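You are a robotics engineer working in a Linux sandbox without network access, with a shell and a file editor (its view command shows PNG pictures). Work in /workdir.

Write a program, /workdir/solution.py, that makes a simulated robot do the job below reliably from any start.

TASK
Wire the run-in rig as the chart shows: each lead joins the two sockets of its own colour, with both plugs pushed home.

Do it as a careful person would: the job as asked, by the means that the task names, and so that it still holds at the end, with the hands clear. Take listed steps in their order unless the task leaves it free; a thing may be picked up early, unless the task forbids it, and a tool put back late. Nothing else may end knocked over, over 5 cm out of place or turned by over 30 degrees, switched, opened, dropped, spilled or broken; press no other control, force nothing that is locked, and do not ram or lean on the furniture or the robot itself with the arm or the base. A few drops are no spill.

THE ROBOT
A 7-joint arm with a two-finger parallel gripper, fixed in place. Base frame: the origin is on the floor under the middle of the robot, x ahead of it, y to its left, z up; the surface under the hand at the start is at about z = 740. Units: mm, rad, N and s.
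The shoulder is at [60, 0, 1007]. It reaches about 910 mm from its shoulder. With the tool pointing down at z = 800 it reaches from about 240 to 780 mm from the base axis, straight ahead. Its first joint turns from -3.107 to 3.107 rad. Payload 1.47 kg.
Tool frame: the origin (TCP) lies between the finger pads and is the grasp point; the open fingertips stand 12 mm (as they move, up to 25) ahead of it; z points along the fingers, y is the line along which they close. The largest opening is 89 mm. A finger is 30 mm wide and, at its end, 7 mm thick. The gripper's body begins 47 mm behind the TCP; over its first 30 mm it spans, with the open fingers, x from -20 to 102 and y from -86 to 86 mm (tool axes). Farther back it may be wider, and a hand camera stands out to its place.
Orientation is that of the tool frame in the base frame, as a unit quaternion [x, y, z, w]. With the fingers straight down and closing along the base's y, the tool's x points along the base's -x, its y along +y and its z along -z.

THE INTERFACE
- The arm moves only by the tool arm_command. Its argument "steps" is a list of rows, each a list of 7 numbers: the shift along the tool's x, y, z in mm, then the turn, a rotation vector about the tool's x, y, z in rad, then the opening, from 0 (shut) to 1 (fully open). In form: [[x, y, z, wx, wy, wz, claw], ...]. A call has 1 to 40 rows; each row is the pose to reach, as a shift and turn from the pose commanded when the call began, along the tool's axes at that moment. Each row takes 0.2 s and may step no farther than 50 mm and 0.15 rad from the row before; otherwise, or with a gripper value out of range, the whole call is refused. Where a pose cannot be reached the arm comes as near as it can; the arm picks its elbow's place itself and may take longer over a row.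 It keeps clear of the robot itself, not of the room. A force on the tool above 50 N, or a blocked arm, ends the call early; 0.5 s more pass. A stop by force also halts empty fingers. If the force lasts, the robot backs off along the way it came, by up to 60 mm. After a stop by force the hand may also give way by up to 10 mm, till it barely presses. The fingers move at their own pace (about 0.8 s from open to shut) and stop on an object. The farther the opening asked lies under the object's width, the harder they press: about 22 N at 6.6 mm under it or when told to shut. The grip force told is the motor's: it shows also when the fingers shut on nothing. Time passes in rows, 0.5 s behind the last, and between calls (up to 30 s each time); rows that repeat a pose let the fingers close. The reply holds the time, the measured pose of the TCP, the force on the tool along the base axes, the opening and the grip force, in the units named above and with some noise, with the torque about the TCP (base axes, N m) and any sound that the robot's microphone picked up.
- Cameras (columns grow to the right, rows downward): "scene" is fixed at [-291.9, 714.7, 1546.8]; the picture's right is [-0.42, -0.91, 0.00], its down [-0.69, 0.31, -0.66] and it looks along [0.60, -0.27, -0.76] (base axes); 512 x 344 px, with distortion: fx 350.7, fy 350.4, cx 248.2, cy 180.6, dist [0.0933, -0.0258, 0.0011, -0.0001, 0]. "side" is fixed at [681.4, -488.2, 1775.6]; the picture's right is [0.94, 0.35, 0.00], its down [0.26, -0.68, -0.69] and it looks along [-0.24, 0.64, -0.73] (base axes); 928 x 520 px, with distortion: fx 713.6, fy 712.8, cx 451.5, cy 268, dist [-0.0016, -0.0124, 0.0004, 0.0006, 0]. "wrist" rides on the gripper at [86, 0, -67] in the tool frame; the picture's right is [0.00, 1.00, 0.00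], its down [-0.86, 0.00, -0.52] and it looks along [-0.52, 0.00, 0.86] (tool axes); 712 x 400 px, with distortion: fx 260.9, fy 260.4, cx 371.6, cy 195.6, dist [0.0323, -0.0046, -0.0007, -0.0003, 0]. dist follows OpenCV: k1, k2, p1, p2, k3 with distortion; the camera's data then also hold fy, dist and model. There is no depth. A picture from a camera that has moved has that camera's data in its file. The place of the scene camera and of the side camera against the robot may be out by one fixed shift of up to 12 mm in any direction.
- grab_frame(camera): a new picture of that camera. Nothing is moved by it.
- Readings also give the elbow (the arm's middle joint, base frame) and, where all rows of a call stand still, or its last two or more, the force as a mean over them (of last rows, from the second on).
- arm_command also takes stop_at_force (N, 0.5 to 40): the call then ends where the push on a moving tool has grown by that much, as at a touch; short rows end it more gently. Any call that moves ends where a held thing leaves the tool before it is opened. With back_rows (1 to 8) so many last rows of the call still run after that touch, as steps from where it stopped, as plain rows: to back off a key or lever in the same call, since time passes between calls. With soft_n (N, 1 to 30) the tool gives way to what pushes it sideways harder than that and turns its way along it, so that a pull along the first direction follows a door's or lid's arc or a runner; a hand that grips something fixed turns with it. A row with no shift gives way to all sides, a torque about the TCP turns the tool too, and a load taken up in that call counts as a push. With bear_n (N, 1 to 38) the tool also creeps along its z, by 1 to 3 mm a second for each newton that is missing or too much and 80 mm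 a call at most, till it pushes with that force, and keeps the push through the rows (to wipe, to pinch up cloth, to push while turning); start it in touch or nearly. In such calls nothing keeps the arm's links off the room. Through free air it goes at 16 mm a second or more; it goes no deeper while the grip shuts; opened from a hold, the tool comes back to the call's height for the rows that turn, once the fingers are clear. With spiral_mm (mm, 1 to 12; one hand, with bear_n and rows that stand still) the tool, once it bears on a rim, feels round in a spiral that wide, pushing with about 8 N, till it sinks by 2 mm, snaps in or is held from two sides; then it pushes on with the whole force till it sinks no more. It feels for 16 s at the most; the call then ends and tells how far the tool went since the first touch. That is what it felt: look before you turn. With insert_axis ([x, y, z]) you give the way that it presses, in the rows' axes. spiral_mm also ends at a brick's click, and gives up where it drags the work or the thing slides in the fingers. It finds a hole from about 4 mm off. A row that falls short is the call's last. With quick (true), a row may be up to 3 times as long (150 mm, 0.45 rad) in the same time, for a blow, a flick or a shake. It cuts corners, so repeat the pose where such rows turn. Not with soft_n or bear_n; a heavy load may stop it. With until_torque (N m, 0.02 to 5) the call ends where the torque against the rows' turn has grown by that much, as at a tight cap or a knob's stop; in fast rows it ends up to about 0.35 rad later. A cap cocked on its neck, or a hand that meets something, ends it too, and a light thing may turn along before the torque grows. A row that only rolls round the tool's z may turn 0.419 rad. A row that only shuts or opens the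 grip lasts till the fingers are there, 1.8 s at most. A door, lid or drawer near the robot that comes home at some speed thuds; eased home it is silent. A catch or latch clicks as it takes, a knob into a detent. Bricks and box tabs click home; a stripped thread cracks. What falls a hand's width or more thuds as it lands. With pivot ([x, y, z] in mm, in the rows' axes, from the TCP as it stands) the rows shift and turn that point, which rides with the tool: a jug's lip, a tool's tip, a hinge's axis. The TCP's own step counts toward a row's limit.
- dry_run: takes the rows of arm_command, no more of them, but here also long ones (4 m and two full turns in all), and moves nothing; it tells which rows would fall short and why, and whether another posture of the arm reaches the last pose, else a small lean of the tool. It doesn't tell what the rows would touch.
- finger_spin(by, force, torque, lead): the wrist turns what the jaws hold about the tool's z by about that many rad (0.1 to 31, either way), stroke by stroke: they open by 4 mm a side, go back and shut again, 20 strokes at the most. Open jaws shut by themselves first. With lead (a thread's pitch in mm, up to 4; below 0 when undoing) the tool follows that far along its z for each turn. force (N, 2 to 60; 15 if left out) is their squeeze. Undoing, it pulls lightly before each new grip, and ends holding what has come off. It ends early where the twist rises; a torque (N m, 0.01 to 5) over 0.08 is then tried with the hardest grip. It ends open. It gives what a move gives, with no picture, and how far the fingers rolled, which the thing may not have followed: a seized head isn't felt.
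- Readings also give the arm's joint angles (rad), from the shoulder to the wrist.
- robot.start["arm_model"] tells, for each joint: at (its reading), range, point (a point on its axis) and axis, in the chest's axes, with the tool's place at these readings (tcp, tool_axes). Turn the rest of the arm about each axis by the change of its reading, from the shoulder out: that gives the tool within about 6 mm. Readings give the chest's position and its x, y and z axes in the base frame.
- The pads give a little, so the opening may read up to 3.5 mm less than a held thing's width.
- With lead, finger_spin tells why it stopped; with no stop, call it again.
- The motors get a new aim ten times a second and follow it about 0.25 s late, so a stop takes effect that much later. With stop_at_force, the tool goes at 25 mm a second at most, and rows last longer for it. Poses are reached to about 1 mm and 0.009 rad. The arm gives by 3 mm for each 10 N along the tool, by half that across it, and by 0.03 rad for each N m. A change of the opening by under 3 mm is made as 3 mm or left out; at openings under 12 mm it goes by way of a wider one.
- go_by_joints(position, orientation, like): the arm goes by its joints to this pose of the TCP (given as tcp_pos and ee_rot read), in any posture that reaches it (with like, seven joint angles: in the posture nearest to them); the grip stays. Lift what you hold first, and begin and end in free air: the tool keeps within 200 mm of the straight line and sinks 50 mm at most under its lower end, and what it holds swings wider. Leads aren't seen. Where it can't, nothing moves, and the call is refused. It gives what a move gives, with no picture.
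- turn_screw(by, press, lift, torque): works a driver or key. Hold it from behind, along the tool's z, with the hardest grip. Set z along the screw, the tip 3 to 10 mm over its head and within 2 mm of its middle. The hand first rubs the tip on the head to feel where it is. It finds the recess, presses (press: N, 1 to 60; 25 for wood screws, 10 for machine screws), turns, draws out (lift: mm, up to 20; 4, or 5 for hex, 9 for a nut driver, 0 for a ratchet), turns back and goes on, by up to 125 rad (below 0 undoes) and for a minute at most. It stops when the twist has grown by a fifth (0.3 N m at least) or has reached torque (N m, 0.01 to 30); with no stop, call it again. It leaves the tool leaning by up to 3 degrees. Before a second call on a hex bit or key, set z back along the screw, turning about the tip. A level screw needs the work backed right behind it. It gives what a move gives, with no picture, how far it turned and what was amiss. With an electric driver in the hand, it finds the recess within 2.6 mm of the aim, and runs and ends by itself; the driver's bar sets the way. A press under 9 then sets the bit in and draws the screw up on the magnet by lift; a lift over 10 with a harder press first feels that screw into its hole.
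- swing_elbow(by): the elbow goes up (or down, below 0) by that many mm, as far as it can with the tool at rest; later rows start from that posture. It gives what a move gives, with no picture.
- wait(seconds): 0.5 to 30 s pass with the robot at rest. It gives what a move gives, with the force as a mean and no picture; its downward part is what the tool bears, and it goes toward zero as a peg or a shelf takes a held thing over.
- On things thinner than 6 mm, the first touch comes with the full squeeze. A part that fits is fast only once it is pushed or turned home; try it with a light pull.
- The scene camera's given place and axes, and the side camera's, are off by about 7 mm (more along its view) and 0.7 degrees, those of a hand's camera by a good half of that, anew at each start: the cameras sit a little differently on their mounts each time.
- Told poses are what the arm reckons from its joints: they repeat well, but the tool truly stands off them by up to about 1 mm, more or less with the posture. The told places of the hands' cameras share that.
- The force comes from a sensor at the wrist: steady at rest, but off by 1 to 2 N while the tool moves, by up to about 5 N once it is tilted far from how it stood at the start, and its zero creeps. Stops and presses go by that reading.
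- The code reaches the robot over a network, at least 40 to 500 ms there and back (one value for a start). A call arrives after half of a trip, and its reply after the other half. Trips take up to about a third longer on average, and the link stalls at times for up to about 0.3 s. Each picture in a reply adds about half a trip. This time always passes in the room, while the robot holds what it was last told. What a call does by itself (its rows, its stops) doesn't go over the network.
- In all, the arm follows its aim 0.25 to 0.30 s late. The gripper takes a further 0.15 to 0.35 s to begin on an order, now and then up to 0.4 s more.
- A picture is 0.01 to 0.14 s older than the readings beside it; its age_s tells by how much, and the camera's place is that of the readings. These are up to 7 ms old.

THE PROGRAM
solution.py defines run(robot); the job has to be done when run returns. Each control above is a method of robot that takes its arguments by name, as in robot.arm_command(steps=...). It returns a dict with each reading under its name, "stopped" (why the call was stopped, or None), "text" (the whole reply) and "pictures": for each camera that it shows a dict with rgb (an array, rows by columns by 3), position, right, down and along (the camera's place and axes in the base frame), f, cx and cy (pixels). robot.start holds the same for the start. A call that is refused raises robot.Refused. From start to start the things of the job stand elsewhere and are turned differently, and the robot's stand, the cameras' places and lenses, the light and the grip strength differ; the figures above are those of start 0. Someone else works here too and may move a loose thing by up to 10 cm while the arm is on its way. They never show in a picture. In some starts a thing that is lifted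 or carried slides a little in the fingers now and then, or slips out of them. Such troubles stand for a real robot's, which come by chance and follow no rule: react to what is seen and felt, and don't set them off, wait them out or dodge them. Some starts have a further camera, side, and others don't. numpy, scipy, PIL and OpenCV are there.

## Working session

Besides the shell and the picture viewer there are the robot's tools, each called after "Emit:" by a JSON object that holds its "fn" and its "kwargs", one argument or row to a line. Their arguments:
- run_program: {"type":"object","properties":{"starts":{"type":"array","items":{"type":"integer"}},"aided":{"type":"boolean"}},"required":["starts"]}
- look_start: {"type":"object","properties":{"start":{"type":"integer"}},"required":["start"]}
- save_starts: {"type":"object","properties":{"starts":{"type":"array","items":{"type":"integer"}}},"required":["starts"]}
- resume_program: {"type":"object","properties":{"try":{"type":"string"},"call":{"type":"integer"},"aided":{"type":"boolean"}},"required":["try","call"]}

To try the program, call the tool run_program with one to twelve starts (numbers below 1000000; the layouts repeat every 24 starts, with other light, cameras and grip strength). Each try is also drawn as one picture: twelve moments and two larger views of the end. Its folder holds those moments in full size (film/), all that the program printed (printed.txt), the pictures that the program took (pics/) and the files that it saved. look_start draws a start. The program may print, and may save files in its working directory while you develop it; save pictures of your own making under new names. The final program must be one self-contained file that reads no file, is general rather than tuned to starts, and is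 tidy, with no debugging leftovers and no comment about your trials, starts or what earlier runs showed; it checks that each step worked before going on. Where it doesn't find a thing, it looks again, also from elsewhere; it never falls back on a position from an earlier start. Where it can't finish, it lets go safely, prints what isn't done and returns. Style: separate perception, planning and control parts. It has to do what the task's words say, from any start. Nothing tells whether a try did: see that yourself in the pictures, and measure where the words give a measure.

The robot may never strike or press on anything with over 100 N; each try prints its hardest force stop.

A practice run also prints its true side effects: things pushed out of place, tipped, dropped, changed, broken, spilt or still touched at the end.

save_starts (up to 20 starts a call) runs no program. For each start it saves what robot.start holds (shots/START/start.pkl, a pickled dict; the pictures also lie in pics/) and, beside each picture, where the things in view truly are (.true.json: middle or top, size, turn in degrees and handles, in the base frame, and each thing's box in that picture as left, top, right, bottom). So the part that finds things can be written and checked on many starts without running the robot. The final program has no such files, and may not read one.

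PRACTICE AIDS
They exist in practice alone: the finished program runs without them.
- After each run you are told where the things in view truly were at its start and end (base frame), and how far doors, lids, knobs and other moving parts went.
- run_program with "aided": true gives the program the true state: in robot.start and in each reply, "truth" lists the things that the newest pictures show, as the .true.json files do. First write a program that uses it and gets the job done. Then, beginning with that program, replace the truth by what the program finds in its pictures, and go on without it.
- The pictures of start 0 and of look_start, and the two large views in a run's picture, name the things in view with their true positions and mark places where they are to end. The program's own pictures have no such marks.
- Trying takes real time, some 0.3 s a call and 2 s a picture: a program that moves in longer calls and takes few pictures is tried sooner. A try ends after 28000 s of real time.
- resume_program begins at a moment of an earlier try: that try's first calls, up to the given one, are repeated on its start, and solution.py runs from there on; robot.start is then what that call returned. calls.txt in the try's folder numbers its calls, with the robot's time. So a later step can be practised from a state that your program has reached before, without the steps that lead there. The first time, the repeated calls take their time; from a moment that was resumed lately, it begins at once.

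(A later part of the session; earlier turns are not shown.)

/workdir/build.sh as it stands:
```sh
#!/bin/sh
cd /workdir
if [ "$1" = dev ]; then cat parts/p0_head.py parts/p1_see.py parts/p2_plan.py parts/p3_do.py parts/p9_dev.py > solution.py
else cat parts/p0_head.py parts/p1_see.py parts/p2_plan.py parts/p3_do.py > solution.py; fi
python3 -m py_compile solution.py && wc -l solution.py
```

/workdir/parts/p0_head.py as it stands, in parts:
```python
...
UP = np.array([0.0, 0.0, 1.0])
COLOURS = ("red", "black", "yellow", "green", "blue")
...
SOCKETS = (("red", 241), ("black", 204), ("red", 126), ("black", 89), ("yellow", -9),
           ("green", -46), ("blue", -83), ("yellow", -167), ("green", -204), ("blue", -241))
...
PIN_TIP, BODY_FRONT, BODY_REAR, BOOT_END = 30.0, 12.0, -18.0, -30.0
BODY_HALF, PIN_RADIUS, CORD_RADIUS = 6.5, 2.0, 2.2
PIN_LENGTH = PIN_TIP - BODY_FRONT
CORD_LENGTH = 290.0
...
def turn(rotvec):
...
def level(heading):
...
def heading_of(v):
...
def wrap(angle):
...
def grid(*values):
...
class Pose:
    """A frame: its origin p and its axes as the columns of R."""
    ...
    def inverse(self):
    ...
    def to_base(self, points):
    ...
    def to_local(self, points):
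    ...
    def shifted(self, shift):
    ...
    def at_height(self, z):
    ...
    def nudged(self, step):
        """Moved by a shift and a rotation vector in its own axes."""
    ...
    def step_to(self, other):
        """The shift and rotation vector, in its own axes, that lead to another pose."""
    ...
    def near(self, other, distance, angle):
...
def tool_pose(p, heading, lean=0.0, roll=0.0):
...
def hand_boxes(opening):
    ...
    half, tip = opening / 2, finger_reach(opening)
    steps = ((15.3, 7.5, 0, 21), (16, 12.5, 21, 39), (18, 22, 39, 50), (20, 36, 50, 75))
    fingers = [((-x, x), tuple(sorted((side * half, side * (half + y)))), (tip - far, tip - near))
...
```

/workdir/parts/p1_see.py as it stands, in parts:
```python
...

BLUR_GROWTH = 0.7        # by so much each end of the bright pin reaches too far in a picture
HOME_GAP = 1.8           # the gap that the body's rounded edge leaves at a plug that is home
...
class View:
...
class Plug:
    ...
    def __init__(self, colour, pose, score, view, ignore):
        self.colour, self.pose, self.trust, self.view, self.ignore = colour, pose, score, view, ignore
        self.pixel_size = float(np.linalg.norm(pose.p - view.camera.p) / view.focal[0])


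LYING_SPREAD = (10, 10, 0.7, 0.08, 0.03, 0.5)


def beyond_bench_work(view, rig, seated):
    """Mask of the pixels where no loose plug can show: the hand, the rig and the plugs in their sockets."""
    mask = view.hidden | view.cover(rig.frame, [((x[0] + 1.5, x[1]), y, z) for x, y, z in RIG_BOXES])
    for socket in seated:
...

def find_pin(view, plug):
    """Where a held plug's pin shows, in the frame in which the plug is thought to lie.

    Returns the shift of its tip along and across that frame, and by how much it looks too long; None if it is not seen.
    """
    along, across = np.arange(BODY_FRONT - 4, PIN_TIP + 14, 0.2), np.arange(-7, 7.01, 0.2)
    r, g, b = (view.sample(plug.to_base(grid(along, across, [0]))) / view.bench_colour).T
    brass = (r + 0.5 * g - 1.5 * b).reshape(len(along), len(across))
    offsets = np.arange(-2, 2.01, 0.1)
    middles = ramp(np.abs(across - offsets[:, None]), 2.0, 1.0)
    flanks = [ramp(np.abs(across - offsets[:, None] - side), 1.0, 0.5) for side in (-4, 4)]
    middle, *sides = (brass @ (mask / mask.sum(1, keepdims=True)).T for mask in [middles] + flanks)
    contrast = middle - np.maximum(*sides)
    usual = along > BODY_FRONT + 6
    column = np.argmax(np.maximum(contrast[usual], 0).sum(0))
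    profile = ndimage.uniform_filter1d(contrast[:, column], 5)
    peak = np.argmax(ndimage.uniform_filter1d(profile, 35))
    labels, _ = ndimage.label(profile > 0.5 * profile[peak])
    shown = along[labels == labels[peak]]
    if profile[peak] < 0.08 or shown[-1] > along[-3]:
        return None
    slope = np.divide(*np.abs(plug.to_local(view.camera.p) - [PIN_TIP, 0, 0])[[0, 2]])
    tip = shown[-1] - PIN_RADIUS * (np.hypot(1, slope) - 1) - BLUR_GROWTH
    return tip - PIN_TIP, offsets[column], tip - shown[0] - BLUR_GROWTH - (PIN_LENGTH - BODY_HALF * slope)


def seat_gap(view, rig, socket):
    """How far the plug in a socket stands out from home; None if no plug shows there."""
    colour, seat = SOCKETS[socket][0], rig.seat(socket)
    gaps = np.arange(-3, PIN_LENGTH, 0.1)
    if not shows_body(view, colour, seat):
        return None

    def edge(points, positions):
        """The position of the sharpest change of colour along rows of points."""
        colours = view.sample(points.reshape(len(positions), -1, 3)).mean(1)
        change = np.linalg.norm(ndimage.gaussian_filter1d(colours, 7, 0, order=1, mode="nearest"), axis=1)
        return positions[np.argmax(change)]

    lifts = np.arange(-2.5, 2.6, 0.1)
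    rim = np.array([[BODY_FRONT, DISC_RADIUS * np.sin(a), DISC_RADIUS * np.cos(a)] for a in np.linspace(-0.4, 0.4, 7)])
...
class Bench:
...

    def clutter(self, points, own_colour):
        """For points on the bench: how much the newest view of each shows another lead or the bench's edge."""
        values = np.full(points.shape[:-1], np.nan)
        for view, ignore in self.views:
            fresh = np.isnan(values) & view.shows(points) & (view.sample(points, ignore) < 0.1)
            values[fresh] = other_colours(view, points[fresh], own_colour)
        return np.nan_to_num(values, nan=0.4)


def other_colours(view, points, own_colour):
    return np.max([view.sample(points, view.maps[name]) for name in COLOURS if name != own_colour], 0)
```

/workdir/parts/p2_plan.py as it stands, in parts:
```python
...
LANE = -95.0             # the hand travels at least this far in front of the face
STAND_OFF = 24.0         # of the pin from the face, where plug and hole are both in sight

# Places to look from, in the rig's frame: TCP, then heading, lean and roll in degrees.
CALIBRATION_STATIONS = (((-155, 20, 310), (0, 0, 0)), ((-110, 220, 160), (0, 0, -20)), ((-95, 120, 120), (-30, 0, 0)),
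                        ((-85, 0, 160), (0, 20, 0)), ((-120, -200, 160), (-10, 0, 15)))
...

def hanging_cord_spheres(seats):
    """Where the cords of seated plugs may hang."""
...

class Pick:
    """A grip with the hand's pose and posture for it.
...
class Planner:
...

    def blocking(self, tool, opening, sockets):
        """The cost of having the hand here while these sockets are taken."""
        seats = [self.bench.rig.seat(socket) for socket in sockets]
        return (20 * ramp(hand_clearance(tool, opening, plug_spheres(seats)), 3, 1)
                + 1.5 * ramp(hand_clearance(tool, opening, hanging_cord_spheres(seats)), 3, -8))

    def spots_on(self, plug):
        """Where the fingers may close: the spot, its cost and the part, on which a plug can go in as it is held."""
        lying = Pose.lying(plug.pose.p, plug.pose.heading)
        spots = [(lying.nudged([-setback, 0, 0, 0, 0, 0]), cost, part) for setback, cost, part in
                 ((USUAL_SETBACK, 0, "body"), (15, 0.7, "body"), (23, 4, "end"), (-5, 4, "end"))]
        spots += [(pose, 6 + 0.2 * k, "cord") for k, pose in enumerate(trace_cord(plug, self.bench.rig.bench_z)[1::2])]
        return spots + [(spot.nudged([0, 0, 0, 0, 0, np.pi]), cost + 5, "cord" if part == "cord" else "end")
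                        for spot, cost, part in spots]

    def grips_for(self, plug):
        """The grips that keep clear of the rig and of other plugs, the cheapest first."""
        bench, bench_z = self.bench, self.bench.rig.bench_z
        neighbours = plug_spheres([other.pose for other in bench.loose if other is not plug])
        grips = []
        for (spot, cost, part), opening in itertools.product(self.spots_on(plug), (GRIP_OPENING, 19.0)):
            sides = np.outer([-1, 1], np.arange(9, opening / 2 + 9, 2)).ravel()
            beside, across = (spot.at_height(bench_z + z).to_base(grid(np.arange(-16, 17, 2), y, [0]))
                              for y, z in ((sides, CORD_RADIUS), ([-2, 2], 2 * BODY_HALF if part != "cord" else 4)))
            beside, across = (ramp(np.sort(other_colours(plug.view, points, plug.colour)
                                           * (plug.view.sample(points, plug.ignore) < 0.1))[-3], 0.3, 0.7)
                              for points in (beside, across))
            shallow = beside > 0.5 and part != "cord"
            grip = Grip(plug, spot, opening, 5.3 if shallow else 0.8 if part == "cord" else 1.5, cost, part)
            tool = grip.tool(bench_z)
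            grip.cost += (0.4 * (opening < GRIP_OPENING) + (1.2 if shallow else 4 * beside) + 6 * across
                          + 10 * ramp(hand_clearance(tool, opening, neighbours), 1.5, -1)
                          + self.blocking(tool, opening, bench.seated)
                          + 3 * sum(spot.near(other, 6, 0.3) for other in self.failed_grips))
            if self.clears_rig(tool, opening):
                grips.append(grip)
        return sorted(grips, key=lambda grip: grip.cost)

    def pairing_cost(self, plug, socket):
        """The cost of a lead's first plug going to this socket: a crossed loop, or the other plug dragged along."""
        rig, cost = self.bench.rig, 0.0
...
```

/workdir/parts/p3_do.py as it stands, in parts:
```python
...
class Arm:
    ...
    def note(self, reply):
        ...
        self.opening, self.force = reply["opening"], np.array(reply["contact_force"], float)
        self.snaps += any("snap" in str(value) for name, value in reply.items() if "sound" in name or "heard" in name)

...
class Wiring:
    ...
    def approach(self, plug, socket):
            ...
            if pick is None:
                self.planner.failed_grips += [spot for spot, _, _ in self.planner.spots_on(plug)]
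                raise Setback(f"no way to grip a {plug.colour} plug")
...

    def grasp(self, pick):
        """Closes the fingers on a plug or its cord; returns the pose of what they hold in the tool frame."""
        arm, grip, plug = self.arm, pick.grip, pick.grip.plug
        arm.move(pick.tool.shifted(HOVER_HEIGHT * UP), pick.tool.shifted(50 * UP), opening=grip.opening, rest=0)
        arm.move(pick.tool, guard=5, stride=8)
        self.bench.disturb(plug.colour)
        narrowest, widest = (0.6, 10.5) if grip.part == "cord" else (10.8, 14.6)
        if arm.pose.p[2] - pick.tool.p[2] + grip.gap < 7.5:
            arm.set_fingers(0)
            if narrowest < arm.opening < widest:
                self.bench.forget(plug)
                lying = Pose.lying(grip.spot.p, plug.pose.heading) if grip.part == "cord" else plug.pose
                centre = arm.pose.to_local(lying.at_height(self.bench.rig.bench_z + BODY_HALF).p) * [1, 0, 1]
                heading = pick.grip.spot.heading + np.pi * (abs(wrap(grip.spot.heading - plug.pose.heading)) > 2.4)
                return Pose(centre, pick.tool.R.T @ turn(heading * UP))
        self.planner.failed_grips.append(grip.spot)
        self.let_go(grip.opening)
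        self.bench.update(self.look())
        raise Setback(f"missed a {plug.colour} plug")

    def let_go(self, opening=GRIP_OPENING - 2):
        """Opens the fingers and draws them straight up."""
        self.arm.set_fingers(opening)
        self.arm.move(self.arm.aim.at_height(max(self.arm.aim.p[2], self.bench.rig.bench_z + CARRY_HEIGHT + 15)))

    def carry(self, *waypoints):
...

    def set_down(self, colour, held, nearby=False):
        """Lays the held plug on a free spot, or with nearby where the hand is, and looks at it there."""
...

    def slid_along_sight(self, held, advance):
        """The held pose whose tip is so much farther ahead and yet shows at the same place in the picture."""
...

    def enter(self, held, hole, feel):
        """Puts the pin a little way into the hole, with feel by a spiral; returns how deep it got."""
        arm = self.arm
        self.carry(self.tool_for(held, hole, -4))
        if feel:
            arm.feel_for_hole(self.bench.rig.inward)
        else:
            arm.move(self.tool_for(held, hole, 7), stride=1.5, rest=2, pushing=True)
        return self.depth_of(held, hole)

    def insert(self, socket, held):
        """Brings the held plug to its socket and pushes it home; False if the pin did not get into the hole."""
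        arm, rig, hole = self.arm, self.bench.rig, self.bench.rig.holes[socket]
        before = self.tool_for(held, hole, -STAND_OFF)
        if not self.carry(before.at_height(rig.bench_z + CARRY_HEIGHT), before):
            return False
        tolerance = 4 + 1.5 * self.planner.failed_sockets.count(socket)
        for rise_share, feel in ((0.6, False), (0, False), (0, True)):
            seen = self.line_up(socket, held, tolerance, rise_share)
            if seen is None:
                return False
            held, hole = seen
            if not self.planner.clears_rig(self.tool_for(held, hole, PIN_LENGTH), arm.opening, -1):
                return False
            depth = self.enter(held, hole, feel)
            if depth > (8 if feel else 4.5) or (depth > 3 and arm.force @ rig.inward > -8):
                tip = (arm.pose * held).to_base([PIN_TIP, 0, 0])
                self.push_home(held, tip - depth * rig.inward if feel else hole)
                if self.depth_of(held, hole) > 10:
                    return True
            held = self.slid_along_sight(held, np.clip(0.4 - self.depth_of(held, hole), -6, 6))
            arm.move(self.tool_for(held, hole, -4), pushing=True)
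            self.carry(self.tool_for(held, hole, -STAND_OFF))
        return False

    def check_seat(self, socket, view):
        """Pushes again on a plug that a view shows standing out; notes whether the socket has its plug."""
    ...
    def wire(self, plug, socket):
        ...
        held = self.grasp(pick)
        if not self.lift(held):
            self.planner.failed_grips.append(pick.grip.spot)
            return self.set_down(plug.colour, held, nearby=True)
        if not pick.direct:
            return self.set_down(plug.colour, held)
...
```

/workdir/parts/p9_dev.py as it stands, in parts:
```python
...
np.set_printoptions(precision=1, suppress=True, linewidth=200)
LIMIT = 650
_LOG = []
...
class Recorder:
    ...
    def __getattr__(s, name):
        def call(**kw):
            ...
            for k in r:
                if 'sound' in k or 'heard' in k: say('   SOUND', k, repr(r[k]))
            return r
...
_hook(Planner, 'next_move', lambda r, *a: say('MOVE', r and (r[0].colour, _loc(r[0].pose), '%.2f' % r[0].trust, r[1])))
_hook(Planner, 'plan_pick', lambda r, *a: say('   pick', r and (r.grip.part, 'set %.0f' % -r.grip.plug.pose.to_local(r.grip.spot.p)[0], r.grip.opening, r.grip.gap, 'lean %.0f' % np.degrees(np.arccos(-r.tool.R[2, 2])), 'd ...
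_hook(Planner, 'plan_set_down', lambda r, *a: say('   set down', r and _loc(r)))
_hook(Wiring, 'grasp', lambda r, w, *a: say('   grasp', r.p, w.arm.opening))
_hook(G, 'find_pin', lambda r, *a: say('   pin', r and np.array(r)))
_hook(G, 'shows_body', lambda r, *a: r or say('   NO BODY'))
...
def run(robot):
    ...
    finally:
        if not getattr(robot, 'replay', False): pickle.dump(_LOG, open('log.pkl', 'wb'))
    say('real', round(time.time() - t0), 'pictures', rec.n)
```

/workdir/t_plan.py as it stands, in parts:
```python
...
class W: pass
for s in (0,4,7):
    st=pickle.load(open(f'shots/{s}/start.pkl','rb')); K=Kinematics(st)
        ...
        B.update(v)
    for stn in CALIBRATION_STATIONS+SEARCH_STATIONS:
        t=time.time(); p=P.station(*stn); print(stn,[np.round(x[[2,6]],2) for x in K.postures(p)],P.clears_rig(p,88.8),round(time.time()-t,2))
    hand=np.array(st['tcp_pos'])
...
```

View /workdir/tmp/m.png

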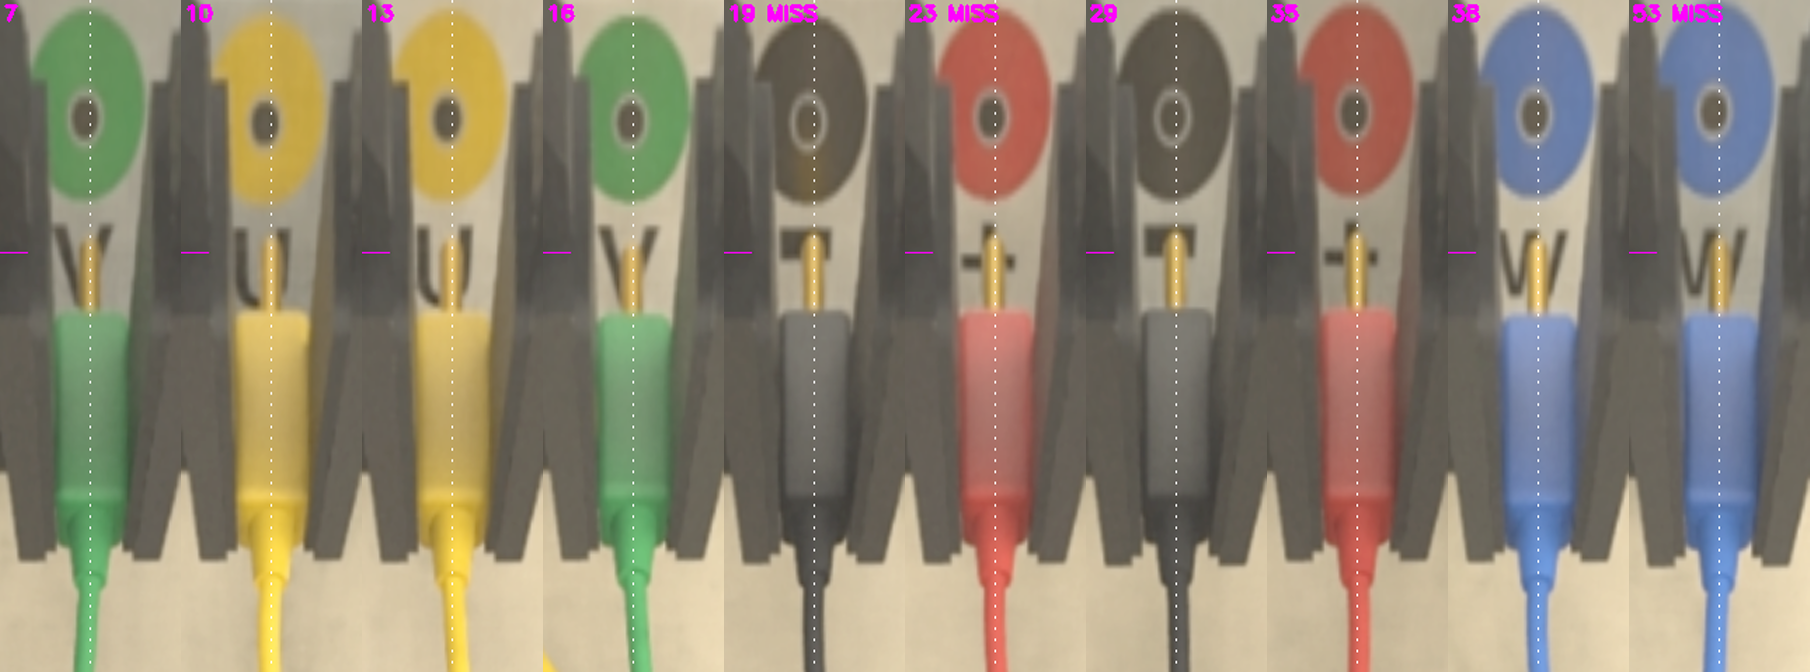

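```bash
cd /workdir && python3 - <<'EOF'
p=open('parts/p1_see.py').read()
old=p[p.index('def find_pin(view, plug):'):p.index('def seat_gap(')]
new='''def find_pin(view, plug):
    """Where the visible part of a held plug's pin begins and ends, along the axis of its supposed pose, or None."""
    along, across = np.arange(BODY_FRONT - 4, PIN_TIP + 14, 0.2), np.arange(-7, 7.01, 0.2)
    r, g, b = (view.sample(plug.to_base(grid(along, across, [0]))) / view.bench_colour).T
    brass = (r + 0.5 * g - 1.5 * b).reshape(len(along), len(across))
    offsets = np.arange(-2, 2.01, 0.1)
    middles = ramp(np.abs(across - offsets[:, None]), 2.0, 1.0)
    flanks = [ramp(np.abs(across - offsets[:, None] - side), 1.0, 0.5) for side in (-4, 4)]
    middle, *sides = (brass @ (mask / mask.sum(1, keepdims=True)).T for mask in [middles] + flanks)
    contrast = middle - np.maximum(*sides)
    column = np.argmax(np.maximum(contrast[along > BODY_FRONT + 6], 0).sum(0))
    profile = ndimage.uniform_filter1d(contrast[:, column], 5)
    peak = np.argmax(ndimage.uniform_filter1d(profile, 35))
    labels, _ = ndimage.label(profile > 0.5 * profile[peak])
    shown = along[labels == labels[peak]]
    return None if profile[peak] < 0.08 or shown[-1] > along[-3] else shown[[0, -1]]


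def refine_hold(view, colour, held):
    """The pose in the tool frame that explains where a held plug's pin shows; None if the plug sits badly.

    The fingers centre the plug, so it can only have slid, risen or pitched about them.
    """
    plug = view.tool * held
    if not shows_body(view, colour, plug):
        return None
    camera, pivot = plug.to_local(view.camera.p), held.inverse().p[0]
    ahead, above = np.array([BODY_FRONT, PIN_TIP]), np.array([BODY_HALF, 0])
    slopes = (ahead - camera[0]) / (camera[2] - above)
    expected = ahead + above * slopes + [0, PIN_RADIUS * (np.hypot(1, slopes[1]) - 1) + BLUR_GROWTH]
    if expected[0] > PIN_TIP - 4:
        return held
    seen = find_pin(view, plug)
    if seen is None:
        return None
    effects = np.c_[np.ones(2), slopes, slopes * (ahead - pivot) - above]
    gain = effects * np.square([1.2, 0.7, 0.04])
    slide, rise, pitch = gain.T @ np.linalg.solve(gain @ effects.T + 0.25 * np.eye(2), seen - expected)
    if abs(pitch) > 0.22 or abs(slide) > 6:
        return None
    return held.nudged([slide, 0, rise - pivot * pitch, 0, -pitch, 0])


'''
p=p.replace(old,new)
p=p.replace("BLUR_GROWTH = 0.7        # by so much each end of the bright pin reaches too far in a picture","BLUR_GROWTH = 0.8        # by so much the bright tip of a pin reaches too far in a picture")
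old=p[p.index('    def clutter('):]
new='''    def clutter(self, points, own_colour):
        """For points on the bench: how much the newest view of each shows another lead or the bench's edge."""
        values = np.full(points.shape[:-1], np.nan)
        for view, ignore in self.views:
            fresh = np.isnan(values) & view.shows(points) & (view.sample(points, ignore) < 0.1)
            values[fresh] = leads_at(view, points[fresh], set(COLOURS) - {own_colour})
        return np.nan_to_num(values, nan=0.2)


def leads_at(view, points, colours):
    """How much a view shows any of these colours at points."""
    pixels = view.project(points)
    return np.max([np.zeros(len(points))] + [read(view.maps[colour], pixels) for colour in colours], 0)


'''
p=p.replace(old,new)
p=p.replace('''        self.pixel_size = float(np.linalg.norm(pose.p - view.camera.p) / view.focal[0])
''','''        self.pixel_size = float(np.linalg.norm(pose.p - view.camera.p) / view.focal[0])
        self.not_cords = ignore | view.cover(pose, [((BOOT_END, PIN_TIP + 2), (-8, 8), (-8, 8))])

    def cords_at(self, points, colours):
        """From 0 to 1: whether its picture shows a cord of one of these colours at any of the points."""
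        own = leads_at(self.view, points, {self.colour} & colours) * (self.view.sample(points, self.not_cords) < 0.1)
        other = leads_at(self.view, points, colours - {self.colour}) * (self.view.sample(points, self.ignore) < 0.1)
        return float(ramp(np.sort(np.maximum(own, other) * self.view.shows(points))[-3], 0.4, 0.8))
''')
open('parts/p1_see.py','w').write(p)

p=open('parts/p0_head.py').read()
p=p.replace("(20, 36, 50, 75))","(20, 28, 50, 60), (20, 36, 60, 75))")
open('parts/p0_head.py','w').write(p)

p=open('parts/p2_plan.py').read()
old=p[p.index('def hanging_cord_spheres('):p.index('class Pick:')]
new='''def cord_spheres(rig, socket):
    """Where the cord of a seated plug is likely to hang, up to the middle of the lead's loop."""
    span = SOCKETS[sum(rig.sockets_of(SOCKETS[socket][0])) - socket][1] - SOCKETS[socket][1]
    radius, lengths = abs(span) / 2, np.arange(8, CORD_LENGTH / 2 + 8, 11)
    straight = np.minimum(lengths, (CORD_LENGTH - np.pi * radius) / 2)
    angles = (lengths - straight) / radius
    points = np.c_[BOOT_END - straight - radius * np.sin(angles), span / 2 * (1 - np.cos(angles)),
                   -40 * ramp(lengths, 0, 130) ** 1.5]
    return np.c_[rig.seat(socket).to_base(points), 3 + lengths / 12]


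class Grip:
    """A way to take hold of a lead.

    part is "body" if the plug can go in as it is held, else "end" or "cord"; gap is that of the fingertips
    over the bench; crowding is the share of the cost that comes from other leads.
    """

    def __init__(self, plug, spot, part="body", opening=GRIP_OPENING):
        self.plug, self.spot, self.part, self.opening = plug, spot, part, opening
        self.gap, self.least_lean = 0.8 if part == "cord" else 1.5, 0.0
        self.cost, self.crowding, self.bare = 0.0, 0.0, True

    def tool(self, bench_z, lean=0.0):
        """The pose of the hand that has its fingertips on the spot."""
        tool = tool_pose(np.zeros(3), self.spot.heading, lean)
        tips = np.r_[self.spot.p[:2], bench_z + self.gap + 15 * np.sin(lean)]
        return tool.shifted(tips - finger_reach(self.opening) * tool.R[:, 2])


'''
p=p.replace(old,new)
old=p[p.index('    def blocking('):]
new='''    def blocking(self, tool, opening, sockets):
        """The cost of having the hand here while these sockets are taken: by a plug, its stiff cord end or its loop."""
        rig, cost = self.bench.rig, 0.0
        for socket in sockets:
            if np.linalg.norm(rig.holes[socket] - tool.p) < 260:
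                cord = cord_spheres(rig, socket)
                cost += (20 * ramp(hand_clearance(tool, opening, plug_spheres([rig.seat(socket)])), 3, 1)
                         + 5 * ramp(hand_clearance(tool, opening, cord[:3]), 2, -3)
                         + 1.5 * ramp(hand_clearance(tool, opening, cord[3:]), 3, -8))
        return cost

    def spots_on(self, plug):
        """Where the fingers may close on a lead, each spot with its cost and part."""
        lying = Pose.lying(plug.pose.p, plug.pose.heading)
        spots = [(lying.nudged([-setback, 0, 0, 0, 0, 0]), cost, part) for setback, cost, part in
                 ((USUAL_SETBACK, 0, "body"), (15, 0.9, "body"), (22, 2.5, "body"), (-5, 5, "end"))]
        spots += [(pose, 6 + 0.4 * k, "cord") for k, pose in enumerate(trace_cord(plug, self.bench.rig.bench_z)[1::2])]
        return spots + [(spot.nudged([0, 0, 0, 0, 0, np.pi]), max(cost, 3) + 3, "cord" if part == "cord" else "end")
                        for spot, cost, part in spots]

    def weigh_cords(self, grip):
        """Notes the cost of the cords that lie or hang where the fingers go; a shallow grip stays above those beside."""
        plug, floor = grip.plug, grip.spot.at_height(self.bench.rig.bench_z)
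        length, sides = np.arange(-16, 17, 2), np.outer([-1, 1], np.arange(9, grip.opening / 2 + 9, 2)).ravel()
        others, seated = set(COLOURS) - {plug.colour}, {SOCKETS[k][0] for k in self.bench.seated}
        beside = plug.cords_at(floor.to_base(grid(length, sides, [CORD_RADIUS])), set(COLOURS))
        across = plug.cords_at(floor.to_base(grid(length, (-4, 0, 4), [4 if grip.part == "cord" else 15])), others)
        hanging = plug.cords_at(floor.to_base(grid(length, np.r_[sides, -4, 0, 4], (18, 34))), others & seated)
        shallow = max(beside, hanging) > 0.5 and grip.part != "cord"
        grip.gap, grip.bare = 5.3 if shallow else grip.gap, max(beside, across, hanging) < 0.5
        grip.crowding += (1.0 if shallow else 4 * beside) + 6 * across + 1.5 * hanging

    def grips_for(self, plug):
        """The grips that keep clear of the rig, the cheapest first."""
        bench, bench_z = self.bench, self.bench.rig.bench_z
        neighbours = plug_spheres([other.pose for other in bench.loose if other is not plug])
        grips = []
        for (spot, cost, part), opening in itertools.product(self.spots_on(plug), (GRIP_OPENING, 21.0)):
            grip = Grip(plug, spot, part, opening)
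            grip.least_lean = next((lean for lean in LEANS if self.clears_rig(grip.tool(bench_z, lean), opening)), None)
            if grip.least_lean is not None:
                self.weigh_cords(grip)
                tool = grip.tool(bench_z, grip.least_lean)
                grip.crowding += (10 * ramp(hand_clearance(tool, opening, neighbours), 1.5, -1)
                                  + self.blocking(tool, opening, bench.seated)
                                  + 3 * sum(spot.near(other, 9, 0.3) for other in self.failed_grips))
                grip.cost = cost + 0.4 * (opening < GRIP_OPENING) + 5 * grip.least_lean + grip.crowding
                grips.append(grip)
        return sorted(grips, key=lambda grip: grip.cost)

    def pairing_cost(self, plug, socket):
        """The cost of a lead's first plug going to this socket: a crossed cord, or the other plug dragged along."""
        rig, hole, cost = self.bench.rig, self.bench.rig.holes[socket], 0.0
        for twin in (other.pose.p for other in self.bench.loose_of(plug.colour) if other is not plug):
            rest = rig.holes[sum(rig.sockets_of(plug.colour)) - socket]
            side = (plug.pose.p - twin) @ rig.left
            cost += (3 * (side * (hole - rest) @ rig.left < 0) + 1 * (side * (hole - twin) @ rig.left < 0)
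                     + max(np.linalg.norm(twin - hole) - CORD_LENGTH, 0) / 100)
        return cost

    def urgency_cost(self, plug, grips, hand):
        """Why a plug should wait: it is crowded, doubtful or far. One that is awkward anyhow needs the room now."""
        awkward = min(grip.cost - grip.crowding for grip in grips)
        return (grips[0].cost - 1.3 * awkward + 3 * (1 - plug.trust) + np.linalg.norm(plug.pose.p - hand) / 700
                + max(self.kinematics.distance(plug.pose.p) - 715, 0) / 30
                + 2.5 * (len(self.bench.open_sockets(plug.colour)) - 1))

    def next_move(self, hand):
        """The plug and socket that begin the order in which the plugs are least in each other's way, or None."""
        bench = self.bench
        plugs, now, blocked = [], [], []
        for plug in bench.loose:
            grips = self.grips_for(plug)
            if grips and grips[0].cost < HOPELESS:
                plugs.append(plug)
                now.append(self.urgency_cost(plug, grips, hand))
                tool = Grip(plug, self.spots_on(plug)[0][0]).tool(bench.rig.bench_z)
                blocked.append([min(self.blocking(tool, GRIP_OPENING, [k]), 8) for k in range(len(SOCKETS))])
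        pairing = {(n, k): self.pairing_cost(plug, k) for n, plug in enumerate(plugs) for k in bench.open_sockets(plug.colour)}

        def options(left, taken):
            for (n, k), pair in pairing.items():
                if n in left and k not in taken:
                    first = all(SOCKETS[other][0] != plugs[n].colour for other in taken)
                    yield pair * first + sum(blocked[n][other] for other in taken) + rest(left - {n}, taken | {k}), n, k

        @functools.lru_cache(maxsize=None)
        def rest(left, taken):
            return min((cost for cost, _, _ in options(left, taken)), default=0.0)

        moves = [(cost + now[n] + 2 * self.failed_sockets.count(k), n, k)
                 for cost, n, k in options(frozenset(range(len(plugs))), frozenset())]
        return (plugs[min(moves)[1]], min(moves)[2]) if moves else None

    def plan_pick(self, plug, socket, joints, loyalty=0.0):
        """The best way to pick up a plug that is bound for a socket; None if there is none.

        loyalty is the cost of a pick over which the hand does not yet hover.
        """
        rig, kinematics, best = self.bench.rig, self.kinematics, None
        below = kinematics.forward(joints).shifted(-HOVER_HEIGHT * UP)

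        @functools.lru_cache(maxsize=None)
        def at_socket(lean):
            return kinematics.postures(tool_pose(rig.seat(socket).p + 20 * UP, rig.heading, lean))

        for grip in self.grips_for(plug):
            if grip.cost >= (HOPELESS if best is None else min(best.cost, HOPELESS)):
                break
            for lean in LEANS[LEANS >= grip.least_lean]:
                tool = grip.tool(rig.bench_z, lean)
                postures = kinematics.postures(tool) if self.clears_rig(tool, grip.opening) else []
                for posture in postures:
                    onward = [other for other in at_socket(lean) if kinematics.connected(posture, other)]
                    direct = bool(onward) and grip.part == "body"
                    ready = kinematics.connected(joints, posture) and below.near(tool, 25, 0.3)
                    cost = grip.cost + 5 * (lean - grip.least_lean) + kinematics.effort(posture, joints) + loyalty * (not ready)
                    cost += kinematics.effort(onward[0], posture) if direct else 3.5 * (grip.part == "body")
                    if best is None or cost < best.cost:
                        best = Pick(grip, tool, posture, direct, ready, cost)
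                if postures:
                    break
        return best

    def plan_set_down(self, colour, tool, held, joints, dragged):
        """The hand's pose that lays a plug on a free spot, from where it is easily picked up again.

        held is the plug's pose in the tool frame; a dragged plug trails behind the hand on its cord.
        """
        bench, rig = self.bench, self.bench.rig
        here = (tool * held).p
        anchors = [rig.seat(k).p for k in rig.sockets_of(colour) if k in bench.seated]
        targets = []
        for x, y, heading in grid(np.arange(-200, -79, 20), np.arange(-400, 401, 20), np.radians([0, -30, 30, -65, 65])):
            spot = Pose.lying(rig.frame.to_base([x, y, BODY_HALF]), rig.heading + heading)
            target, distance = spot * held.inverse(), np.linalg.norm((spot.p - here)[:2])
            if distance < 260 and rig.frame.to_local(target.p)[0] > -235:
                cost = (abs(heading) + distance / 120 + max(x + 100, 0) / 20
                        + sum(max(np.linalg.norm(spot.p - anchor) - 200, 0) / 10 for anchor in anchors)
                        + max(self.kinematics.distance(spot.p) - 660, 0) / 20
                        + 3 * sum(np.linalg.norm(spot.p - other.p) < 30 for other in self.failed_grips)
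                        + 4 * dragged * abs(wrap(heading_of(tool.p - target.p) - spot.heading)))
                targets.append((cost, spot, target))
        area = grid(np.arange(-36, 37, 3), np.arange(-24, 25, 3), [0])
        neighbours = plug_spheres([other.pose for other in bench.loose])
        targets = [(cost + 50 * bench.clutter(spot.to_base(area), colour).mean()
                    + self.blocking(Grip(None, spot).tool(rig.bench_z), GRIP_OPENING, bench.seated)
                    + self.blocking(target, GRIP_OPENING, bench.seated) + 5 * (hand_clearance(target, 40, neighbours) < 3), target)
                   for cost, spot, target in sorted(targets, key=lambda entry: entry[0])[:250]]
        for _, target in sorted(targets, key=lambda entry: entry[0])[:60]:
            if self.clears_rig(target, GRIP_OPENING) and self.kinematics.best_posture(target, joints, True) is not None:
                return target
        return None


'''
p=p.replace(old,new)
p=p.replace('''STAND_OFF = 24.0 ''','''DRAG_HEIGHT = 44.0       # of the TCP over the bench, where it draws a plug along by its cord
STAND_OFF = 24.0 ''')
p=p.replace('''
# Places to look from''','''LEANS = np.radians([0, 6, 12, 22])
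HOPELESS = 20.0          # the cost from which a grip is not tried

# Places to look from''')
open('parts/p2_plan.py','w').write(p)

p=open('parts/p3_do.py').read()
p=p.replace('''self.snaps += any("snap" in str(value) for name, value in reply.items() if "sound" in name or "heard" in name)''','''self.snaps += "snap" in str(reply.get("heard"))''')
old=p[p.index('    def grasp('):p.index('    def let_go(')]
new='''    def grasp(self, pick):
        """Closes the fingers on a plug or its cord; returns the plug's pose in the tool frame.

        A plug that lies rolled onto an edge is wider and higher; one held by its cord is taken to trail straight.
        """
        arm, grip, plug, bench_z = self.arm, pick.grip, pick.grip.plug, self.bench.rig.bench_z
        arm.move(pick.tool.shifted(HOVER_HEIGHT * UP), pick.tool.shifted(50 * UP), opening=grip.opening, rest=0)
        arm.move(pick.tool, guard=5, stride=8)
        self.bench.disturb(plug.colour)
        narrowest, widest = (0.6, 10.5) if grip.part == "cord" else (10.8, 19.0 if grip.bare else 16.0)
        if arm.pose.p[2] - pick.tool.p[2] + grip.gap < 7.5:
            arm.set_fingers(0)
            if narrowest < arm.opening < widest:
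                self.bench.forget(plug)
                heading = grip.spot.heading + np.pi * grip.backwards
                centre = plug.pose.at_height(bench_z + max(BODY_HALF, arm.opening / 2)).p
                if grip.part == "cord":
                    centre = grip.spot.p + np.linalg.norm(centre - grip.spot.p) * level(heading) + 3 * UP
                return Pose(arm.pose.to_local(centre) * [1, 0, 1], pick.tool.R.T @ turn(heading * UP))
        self.planner.failed_grips.append(grip.spot)
        self.let_go(grip.opening)
        self.bench.update(self.look())
        raise Setback(f"missed a {plug.colour} plug")

'''
p=p.replace(old,new)
old=p[p.index('    def set_down('):p.index('    def slid_along_sight(')]
new='''    def lay_down(self):
        """Lowers the hand until it or what it holds touches the bench, lets go and looks at the place."""
        arm = self.arm
        lowest = arm.aim.to_base(hand_points(round(arm.opening)))[:, 2].min()
        arm.move(arm.aim.shifted((self.bench.rig.bench_z + 2 - lowest) * UP), guard=4, rest=0)
        self.let_go()
        self.bench.update(self.look())

    def set_down(self, colour, held, dragged=False):
        """Takes the held plug to a free spot, low over the bench if it is dragged by its cord, and lays it there."""
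        arm, rig = self.arm, self.bench.rig
        height = rig.bench_z + (DRAG_HEIGHT if dragged else CARRY_HEIGHT)
        target = self.planner.plan_set_down(colour, arm.pose, held, arm.joints, dragged)
        if target is None:
            target = self.planner.in_lane(arm.aim.shifted(-50 * rig.inward), 0)
        self.carry(arm.aim.shifted(-4 * rig.inward).at_height(height), target.at_height(height))
        self.lay_down()

    # ---------------------------------------------------------------- plugging in

'''
p=p.replace(old,new)
old=p[p.index('    def enter('):p.index('    def check_seat(')]
new='''    def enter(self, held, hole, feel):
        """Puts the pin a little way into the hole, with feel by a spiral; returns how deep it got."""
        self.carry(self.tool_for(held, hole, -3 if feel else -5))
        if feel:
            self.arm.feel_for_hole(self.bench.rig.inward)
        else:
            self.arm.move(self.tool_for(held, hole, 6), stride=1.5, rest=2, pushing=True)
        return self.depth_of(held, hole)

    def insert(self, socket, held):
        """Brings the held plug to its socket and pushes it home; False if the pin did not get into the hole."""
        arm, rig = self.arm, self.bench.rig
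        before = self.tool_for(held, rig.holes[socket], -STAND_OFF)
        if not self.carry(before.at_height(rig.bench_z + CARRY_HEIGHT), before):
            return False
        view = self.look()
        held, hole = refine_hold(view, SOCKETS[socket][0], held), find_hole(view, rig.holes[socket], rig)
        hole = rig.holes[socket] if hole is None else hole
        if held is None or not self.planner.clears_rig(self.tool_for(held, hole, PIN_LENGTH - 6), arm.opening):
            return False
        for feel in (False, True, True):
            depth = self.enter(held, hole, feel)
            if depth > 3:
                felt = (arm.pose * held).to_base([PIN_TIP - depth, 0, 0])
                snapped = self.push_home(held, felt if feel else hole)
                depth = self.depth_of(held, hole)
                if snapped or depth > 10:
                    return True
            held = self.slid_along_sight(held, np.clip(np.clip(depth, -1, 1.5) - depth, -6, 6))
            arm.move(self.tool_for(held, hole, -3), pushing=True)
        self.carry(self.tool_for(held, hole, -STAND_OFF))
        return False

'''
p=p.replace(old,new)
p=p.replace('''        if not self.lift(held):
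            self.planner.failed_grips.append(pick.grip.spot)
            return self.set_down(plug.colour, held, nearby=True)
''','''        if pick.grip.part == "cord":
            self.planner.failed_grips.append(pick.grip.spot)
            return self.set_down(plug.colour, held, dragged=True)
        if not self.lift(held):
            self.planner.failed_grips.append(pick.grip.spot)
            return self.lay_down()
''')
open('parts/p3_do.py','w').write(p)

p=open('parts/p2_plan.py').read()
p=p.replace('''        """Where the fingers may close on a lead, each spot with its cost and part."""''','''        """Where the fingers may close on a lead: each spot with its cost and part, and whether the hand faces backwards."""''')
p=p.replace('''        return spots + [(spot.nudged([0, 0, 0, 0, 0, np.pi]), max(cost, 3) + 3, "cord" if part == "cord" else "end")
                        for spot, cost, part in spots]
''','''        return [entry for spot, cost, part in spots for entry in (
            (spot, cost, part, False),
            (spot.nudged([0, 0, 0, 0, 0, np.pi]), max(cost, 3) + 3, "cord" if part == "cord" else "end", True))]
''')
p=p.replace("for (spot, cost, part), opening in itertools","for (spot, cost, part, backwards), opening in itertools")
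p=p.replace("grip = Grip(plug, spot, part, opening)","grip = Grip(plug, spot, part, backwards, opening)")
p=p.replace('''part="body", opening=GRIP_OPENING):
        self.plug, self.spot, self.part, self.opening = plug, spot, part, opening''','''part="body", backwards=False, opening=GRIP_OPENING):
        self.plug, self.spot, self.part, self.backwards, self.opening = plug, spot, part, backwards, opening''')
open('parts/p2_plan.py','w').write(p)
p=open('parts/p3_do.py').read()
p=p.replace("[spot for spot, _, _ in self.planner.spots_on(plug)]","[spot for spot, *_ in self.planner.spots_on(plug)]")
open('parts/p3_do.py','w').write(p)

p=open('parts/p9_dev.py').read()
p=p.replace("if not getattr(robot, 'replay', False): pickle","pickle")
p=p.replace("LIMIT = 650","LIMIT = 900")
p=p.replace("_hook(G, 'find_pin', lambda r, *a: say('   pin', r and np.array(r)))","_hook(G, 'find_pin', lambda r, *a: r is None and say('   NO PIN'))\n_hook(G, 'refine_hold', lambda r, v, c, h: say('   pin', r and (h.to_local(r.to_base([PIN_TIP, 0, 0])) - [PIN_TIP, 0, 0]), r and 'pitch %.1f' % -np.degrees(h.step_to(r)[4])))\n_hook(Arm, 'set_fingers', lambda r, a, o: o or say('   shut', a.opening))")
p=p.replace("say('   grasp', r.p, w.arm.opening)","say('   grasp', r.p)")
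p=p.replace("_hook(Planner, 'plan_set_down', lambda r, *a: say('   set down', r and _loc(r)))","_hook(Planner, 'plan_set_down', lambda r, pl, c, t, held, *a: say('   set down', r and _loc(r * held)))")
p=p.replace("'%.1f %.1f' % (r.grip.cost, r.cost), str(r.posture))","'back' * r.grip.backwards, '%.1f %.1f %.1f' % (r.grip.crowding, r.grip.cost, r.cost), str(r.posture[[2, 6]]))")
p=p.replace("say('   SOUND', k, repr(r[k]))","say('   SOUND', r[k])")
open('parts/p9_dev.py','w').write(p)
EOF
./build.sh dev; sed -i 's/p=P.station(\*stn)/p=P.station(*stn,q)/; s/for stn in CALIBRATION_STATIONS+SEARCH_STATIONS:/for stn in ():/' t_plan.py; python3 t_plan.py | grep -v loose | cut -c1-150
```

```text
1524 solution.py
[ 378.6  222.4 1066.3] [378.6, 222.0, 1065.8]
   0.0 MOVE ('black', '[-147.   139.5    6.8] h-40', '0.95', 3)
   0.0    pick ('body', 'set 8', 26.0, 1.5, 'lean 0', 'direct', '', '0.0 0.0 0.0', '[-0. -2.]')
      0.8 0.1
   0.0 MOVE ('black', '[-74.  229.2   6.5] h-40', '0.94', 1)
   0.0    pick ('body', 'set 8', 26.0, 1.5, 'lean 0', 'direct', '', '0.0 0.0 0.0', '[-0.  -1.9]')
      1.0 0.2
   0.0 MOVE ('green', '[-79.9   5.4   6.6] h-8', '0.98', 5)
   0.0    pick ('body', 'set 8', 26.0, 1.5, 'lean 0', 'direct', '', '0.6 0.6 0.6', '[-0.  -2.9]')
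      0.7 0.2
   0.0 MOVE ('green', '[ -95.6 -109.4    6.9] h-8', '0.98', 8)
   0.0    pick ('body', 'set 8', 26.0, 5.3, 'lean 0', 'direct', '', '2.7 2.7 3.1', '[ 0.2 -3. ]')
      0.7 0.1
   0.0 MOVE ('yellow', '[-97.9  45.2   6.6] h-13', '0.98', 7)
   0.0    pick ('body', 'set 8', 26.0, 1.5, 'lean 0', 'direct', '', '0.1 0.1 0.4', '[-0.  -2.7]')
      0.6 0.2
   0.0 MOVE ('yellow', '[-72.8 158.5   6.6] h-12', '0.98', 4)
   0.0    pick ('body', 'set 8', 26.0, 1.5, 'lean 0', 'direct', '', '0.3 0.3 0.3', '[-0.  -2.5]')
      0.5 0.2
   0.0 MOVE ('red', '[ -5.3 362.9   6.5] h23', '0.63', 2)
   0.0    pick ('body', 'set 8', 26.0, 1.5, 'lean 0', 'direct', '', '0.0 0.0 0.0', '[-0.  -2.9]')
      0.4 0.2
   0.0 MOVE ('red', '[-48.8 470.4   6.5] h24', '0.75', 0)
   0.0    pick ('body', 'set 8', 26.0, 1.5, 'lean 12', 'direct', '', '0.0 0.0 1.1', '[-0.1 -2.7]')
      0.3 0.5
   0.0 MOVE ('blue', '[ -73.1 -298.9    6.6] h-3', '0.97', 6)
   0.0    pick ('body', 'set 8', 26.0, 5.3, 'lean 0', 'direct', '', '1.2 1.2 1.7', '[-0.   2.7]')
      0.2 0.2
   0.0 MOVE ('blue', '[ -78.9 -414.9    6.5] h-5', '0.79', 9)
   0.0    pick ('body', 'set 8', 26.0, 1.5, 'lean 0', 'direct', '', '0.5 0.5 0.5', '[-0.   2.6]')
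      0.1 0.2
   0.0 MOVE None
[ 425.   182.7 1063.2] [425.0, 182.6, 1063.6]
   0.0 MOVE ('yellow', '[-35.8  -9.6   6.6] h17', '0.98', 4)
   0.0    pick ('body', 'set 8', 26.0, 1.5, 'lean 0', 'direct', '', '0.0 0.0 0.5', '[-0.   2.6]')
      0.7 0.2
   0.0 MOVE ('yellow', '[  -1.4 -120.9    6.4] h16', '0.74', 7)
   0.0    pick ('body', 'set 22', 26.0, 1.5, 'lean 12', 'direct', '', '0.0 3.5 3.6', '[0.1 2.3]')
      0.6 0.1
   0.0 MOVE ('black', '[-29.3 153.    6.5] h24', '0.81', 3)
   0.0    pick ('body', 'set 8', 26.0, 1.5, 'lean 6', 'direct', '', '0.0 0.5 0.5', '[0.  2.7]')
      0.6 0.2
   0.0 MOVE ('black', '[-76.4 258.9   6.5] h24', '0.95', 1)
   0.0    pick ('body', 'set 15', 26.0, 1.5, 'lean 0', 'direct', '', '0.3 1.2 1.3', '[-0.   2.9]')
      0.5 0.1
   0.0 MOVE ('red', '[-120.   320.8    7. ] h-8', '0.98', 0)
   0.0    pick ('body', 'set 8', 26.0, 1.5, 'lean 0', 'direct', '', '0.0 0.0 0.5', '[-0.  -2.6]')
      0.5 0.2
   0.0 MOVE ('green', '[-111.6 -208.     6.7] h18', '0.98', 8)
   0.0    pick ('body', 'set 8', 26.0, 1.5, 'lean 0', 'direct', '', '0.0 0.0 0.5', '[-0.   2.2]')
      0.4 0.1
   0.0 MOVE ('blue', '[  25.  -316.9    6.6] h-23', '0.61', 6)
   0.0    pick ('cord', 'set 90', 26.0, 0.8, 'lean 0', 'STAGE', '', '0.0 6.8 6.8', '[-0.   2.8]')
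      0.4 0.3
   0.0 MOVE ('blue', '[ -19.5 -423.5    6.6] h-22', '0.98', 9)
   0.0    pick ('body', 'set 8', 26.0, 1.5, 'lean 22', 'direct', '', '0.0 0.0 2.0', '[0.1 2.6]')
      0.3 0.8
   0.0 MOVE ('green', '[-149.3  -98.4    6.3] h19', '0.98', 5)
   0.0    pick ('body', 'set 22', 26.0, 1.5, 'lean 0', 'direct', '', '1.9 4.4 4.4', '[-0.   2.3]')
      0.2 0.1
   0.0 MOVE ('red', '[-145.5  203.4    7.2] h-15', '0.96', 2)
   0.0    pick ('body', 'set 8', 26.0, 5.3, 'lean 0', 'direct', '', '5.5 5.5 6.1', '[-0.  -2.7]')
      0.1 0.3
   0.0 MOVE None
[ 445.3  -71.  1086.4] [445.5, -71.0, 1086.5]
   0.0 MOVE ('green', '[ -67.3 -194.2    6.6] h-2', '0.98', 8)
   0.0    pick ('body', 'set 8', 26.0, 1.5, 'lean 0', 'direct', '', '0.0 0.0 0.0', '[0.  2.6]')
      0.8 0.1
   0.0 MOVE ('yellow', '[-54.9 -23.3   6.6] h6', '0.98', 7)
   0.0    pick ('body', 'set 8', 26.0, 1.5, 'lean 0', 'direct', '', '0.1 0.1 0.1', '[0.  2.7]')
      0.8 0.2
   0.0 MOVE ('green', '[-64.8 -78.3   6.6] h-1', '0.98', 5)
   0.0    pick ('body', 'set 8', 26.0, 1.5, 'lean 0', 'direct', '', '0.0 0.0 0.0', '[0.  2.8]')
      0.7 0.2
   0.0 MOVE ('yellow', '[-63.4  92.3   6.6] h5', '0.99', 4)
   0.0    pick ('body', 'set 8', 26.0, 1.5, 'lean 0', 'direct', '', '0.0 0.0 0.0', '[0. 3.]')
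      0.7 0.2
   0.0 MOVE ('blue', '[ -68.  -256.8    6.7] h20', '0.99', 6)
   0.0    pick ('body', 'set 8', 21.0, 1.5, 'lean 0', 'direct', '', '0.4 0.8 0.8', '[0.  2.1]')
      1.0 0.3
   0.0 MOVE ('blue', '[ -26.7 -365.2    6.6] h19', '0.99', 9)
   0.0    pick ('body', 'set 15', 26.0, 5.3, 'lean 12', 'direct', '', '1.0 1.9 3.0', '[0.1 1.9]')
      0.7 0.7
   0.0 MOVE ('red', '[-204.7  392.     6.5] h38', '0.96', 0)
   0.0    pick ('body', 'set 8', 21.0, 1.5, 'lean 0', 'direct', '', '0.0 0.4 0.6', '[-0.2  3. ]')
      0.4 0.1
   0.0 MOVE ('red', '[-132.   301.7    6.7] h39', '0.99', 2)
   0.0    pick ('body', 'set 8', 26.0, 5.3, 'lean 0', 'direct', '', '2.5 2.5 2.5', '[0.  2.8]')
      0.4 0.2
   0.0 MOVE ('black', '[-151.4  124.4    6.8] h35', '0.78', 1)
   0.0    pick ('body', 'set 15', 26.0, 1.5, 'lean 0', 'direct', '', '0.0 0.9 1.1', '[0.  2.5]')
      0.3 0.2
   0.0 MOVE ('black', '[-79.9  35.2   6.6] h34', '0.96', 3)
   0.0    pick ('body', 'set 15', 21.0, 1.5, 'lean 0', 'direct', '', '0.6 1.9 1.9', '[0.  2.3]')
      0.2 0.3
   0.0 MOVE None
```

```bash
cd /workdir && python3 - <<'EOF'
p=open('parts/p1_see.py').read()
p=p.replace('''        self.not_cords = ignore | view.cover(pose, [((BOOT_END, PIN_TIP + 2), (-8, 8), (-8, 8))])
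''','''        sides = np.array([-1, 1]) * (BODY_HALF + 0.7 + 2 * self.pixel_size)
        self.not_cords = ignore | view.cover(pose, [((BOOT_END, PIN_TIP + 2), sides, sides)])
''')
open('parts/p1_see.py','w').write(p)
EOF
./build.sh dev; cat > t_g.py <<'EOF'
exec(open('t_plan.py').read().replace('for s in (0,4,7)','for s in (4,)').split('    hand=')[0])
pl=[p for p in B.loose if p.colour=='blue']
for p in pl:
    print(_loc(p.pose),p.pixel_size)
    for g in P.grips_for(p)[:8]:
        print(g.part,g.backwards,round(-p.pose.to_local(g.spot.p)[0]),g.opening,g.gap,np.degrees(g.least_lean),round(g.crowding,1),round(g.cost,1),[(len(K.postures(g.tool(740,l))),round(B.rig.clearance(g.tool(740,l).to_base(hand_points(26))).min(),1)) for l in LEANS])
EOF
python3 t_g.py | grep -v loose
```

```text
1525 solution.py
[ 425.   182.7 1063.2] [425.0, 182.6, 1063.6]
[ -19.5 -423.5    6.6] h-22 1.569889072961471
body False 8 26.0 1.5 0.0 0.0 0.0 [(0, np.float64(96.9)), (0, np.float64(96.9)), (0, np.float64(97.3)), (1, np.float64(96.5))]
body False 8 21.0 1.5 0.0 0.0 0.4 [(0, np.float64(96.9)), (0, np.float64(96.9)), (0, np.float64(97.4)), (1, np.float64(96.5))]
body False 15 26.0 1.5 0.0 0.0 0.9 [(0, np.float64(97.2)), (0, np.float64(97.6)), (0, np.float64(96.9)), (1, np.float64(96.9))]
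body False 15 21.0 1.5 0.0 0.0 1.3 [(0, np.float64(97.2)), (0, np.float64(97.6)), (0, np.float64(96.9)), (1, np.float64(96.9))]
body False 22 26.0 1.5 0.0 0.0 2.5 [(0, np.float64(97.6)), (0, np.float64(97.0)), (0, np.float64(96.9)), (1, np.float64(97.7))]
body False 22 21.0 1.5 0.0 0.0 2.9 [(0, np.float64(97.6)), (0, np.float64(97.0)), (0, np.float64(96.9)), (1, np.float64(97.7))]
end False -5 26.0 1.5 0.0 0.0 5.0 [(0, np.float64(97.6)), (0, np.float64(96.6)), (0, np.float64(96.1)), (1, np.float64(96.4))]
end False -5 21.0 1.5 0.0 0.0 5.4 [(0, np.float64(97.6)), (0, np.float64(96.6)), (0, np.float64(96.1)), (1, np.float64(96.4))]
[  25.  -316.9    6.6] h-23 1.3811586900028456
end False -5 21.0 1.5 0.0 0.0 5.4 [(0, np.float64(1.8)), (0, np.float64(1.0)), (1, np.float64(-0.5)), (2, np.float64(-4.4))]
end True 8 26.0 1.5 6.000000000000001 0.0 6.5 [(0, np.float64(1.8)), (0, np.float64(4.3)), (0, np.float64(3.0)), (0, np.float64(0.2))]
cord False 90 26.0 0.8 0.0 0.0 6.8 [(1, np.float64(23.6)), (1, np.float64(30.0)), (2, np.float64(36.4)), (2, np.float64(38.1))]
end True 8 21.0 1.5 6.000000000000001 0.0 6.9 [(0, np.float64(1.8)), (0, np.float64(4.3)), (0, np.float64(3.0)), (0, np.float64(0.2))]
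end True 15 21.0 1.5 6.000000000000001 0.0 6.9 [(0, np.float64(-0.6)), (0, np.float64(1.5)), (0, np.float64(3.7)), (0, np.float64(3.3))]
cord False 50 21.0 0.8 6.000000000000001 0.0 6.9 [(1, np.float64(1.1)), (2, np.float64(0.4)), (2, np.float64(-1.7)), (2, np.float64(4.2))]
cord False 70 26.0 0.8 6.000000000000001 0.0 6.9 [(2, np.float64(1.3)), (2, np.float64(7.9)), (2, np.float64(14.0)), (2, np.float64(20.7))]
end True 15 26.0 1.5 12.000000000000002 0.0 7.0 [(0, np.float64(-0.6)), (0, np.float64(1.5)), (0, np.float64(3.7)), (0, np.float64(3.3))]
```

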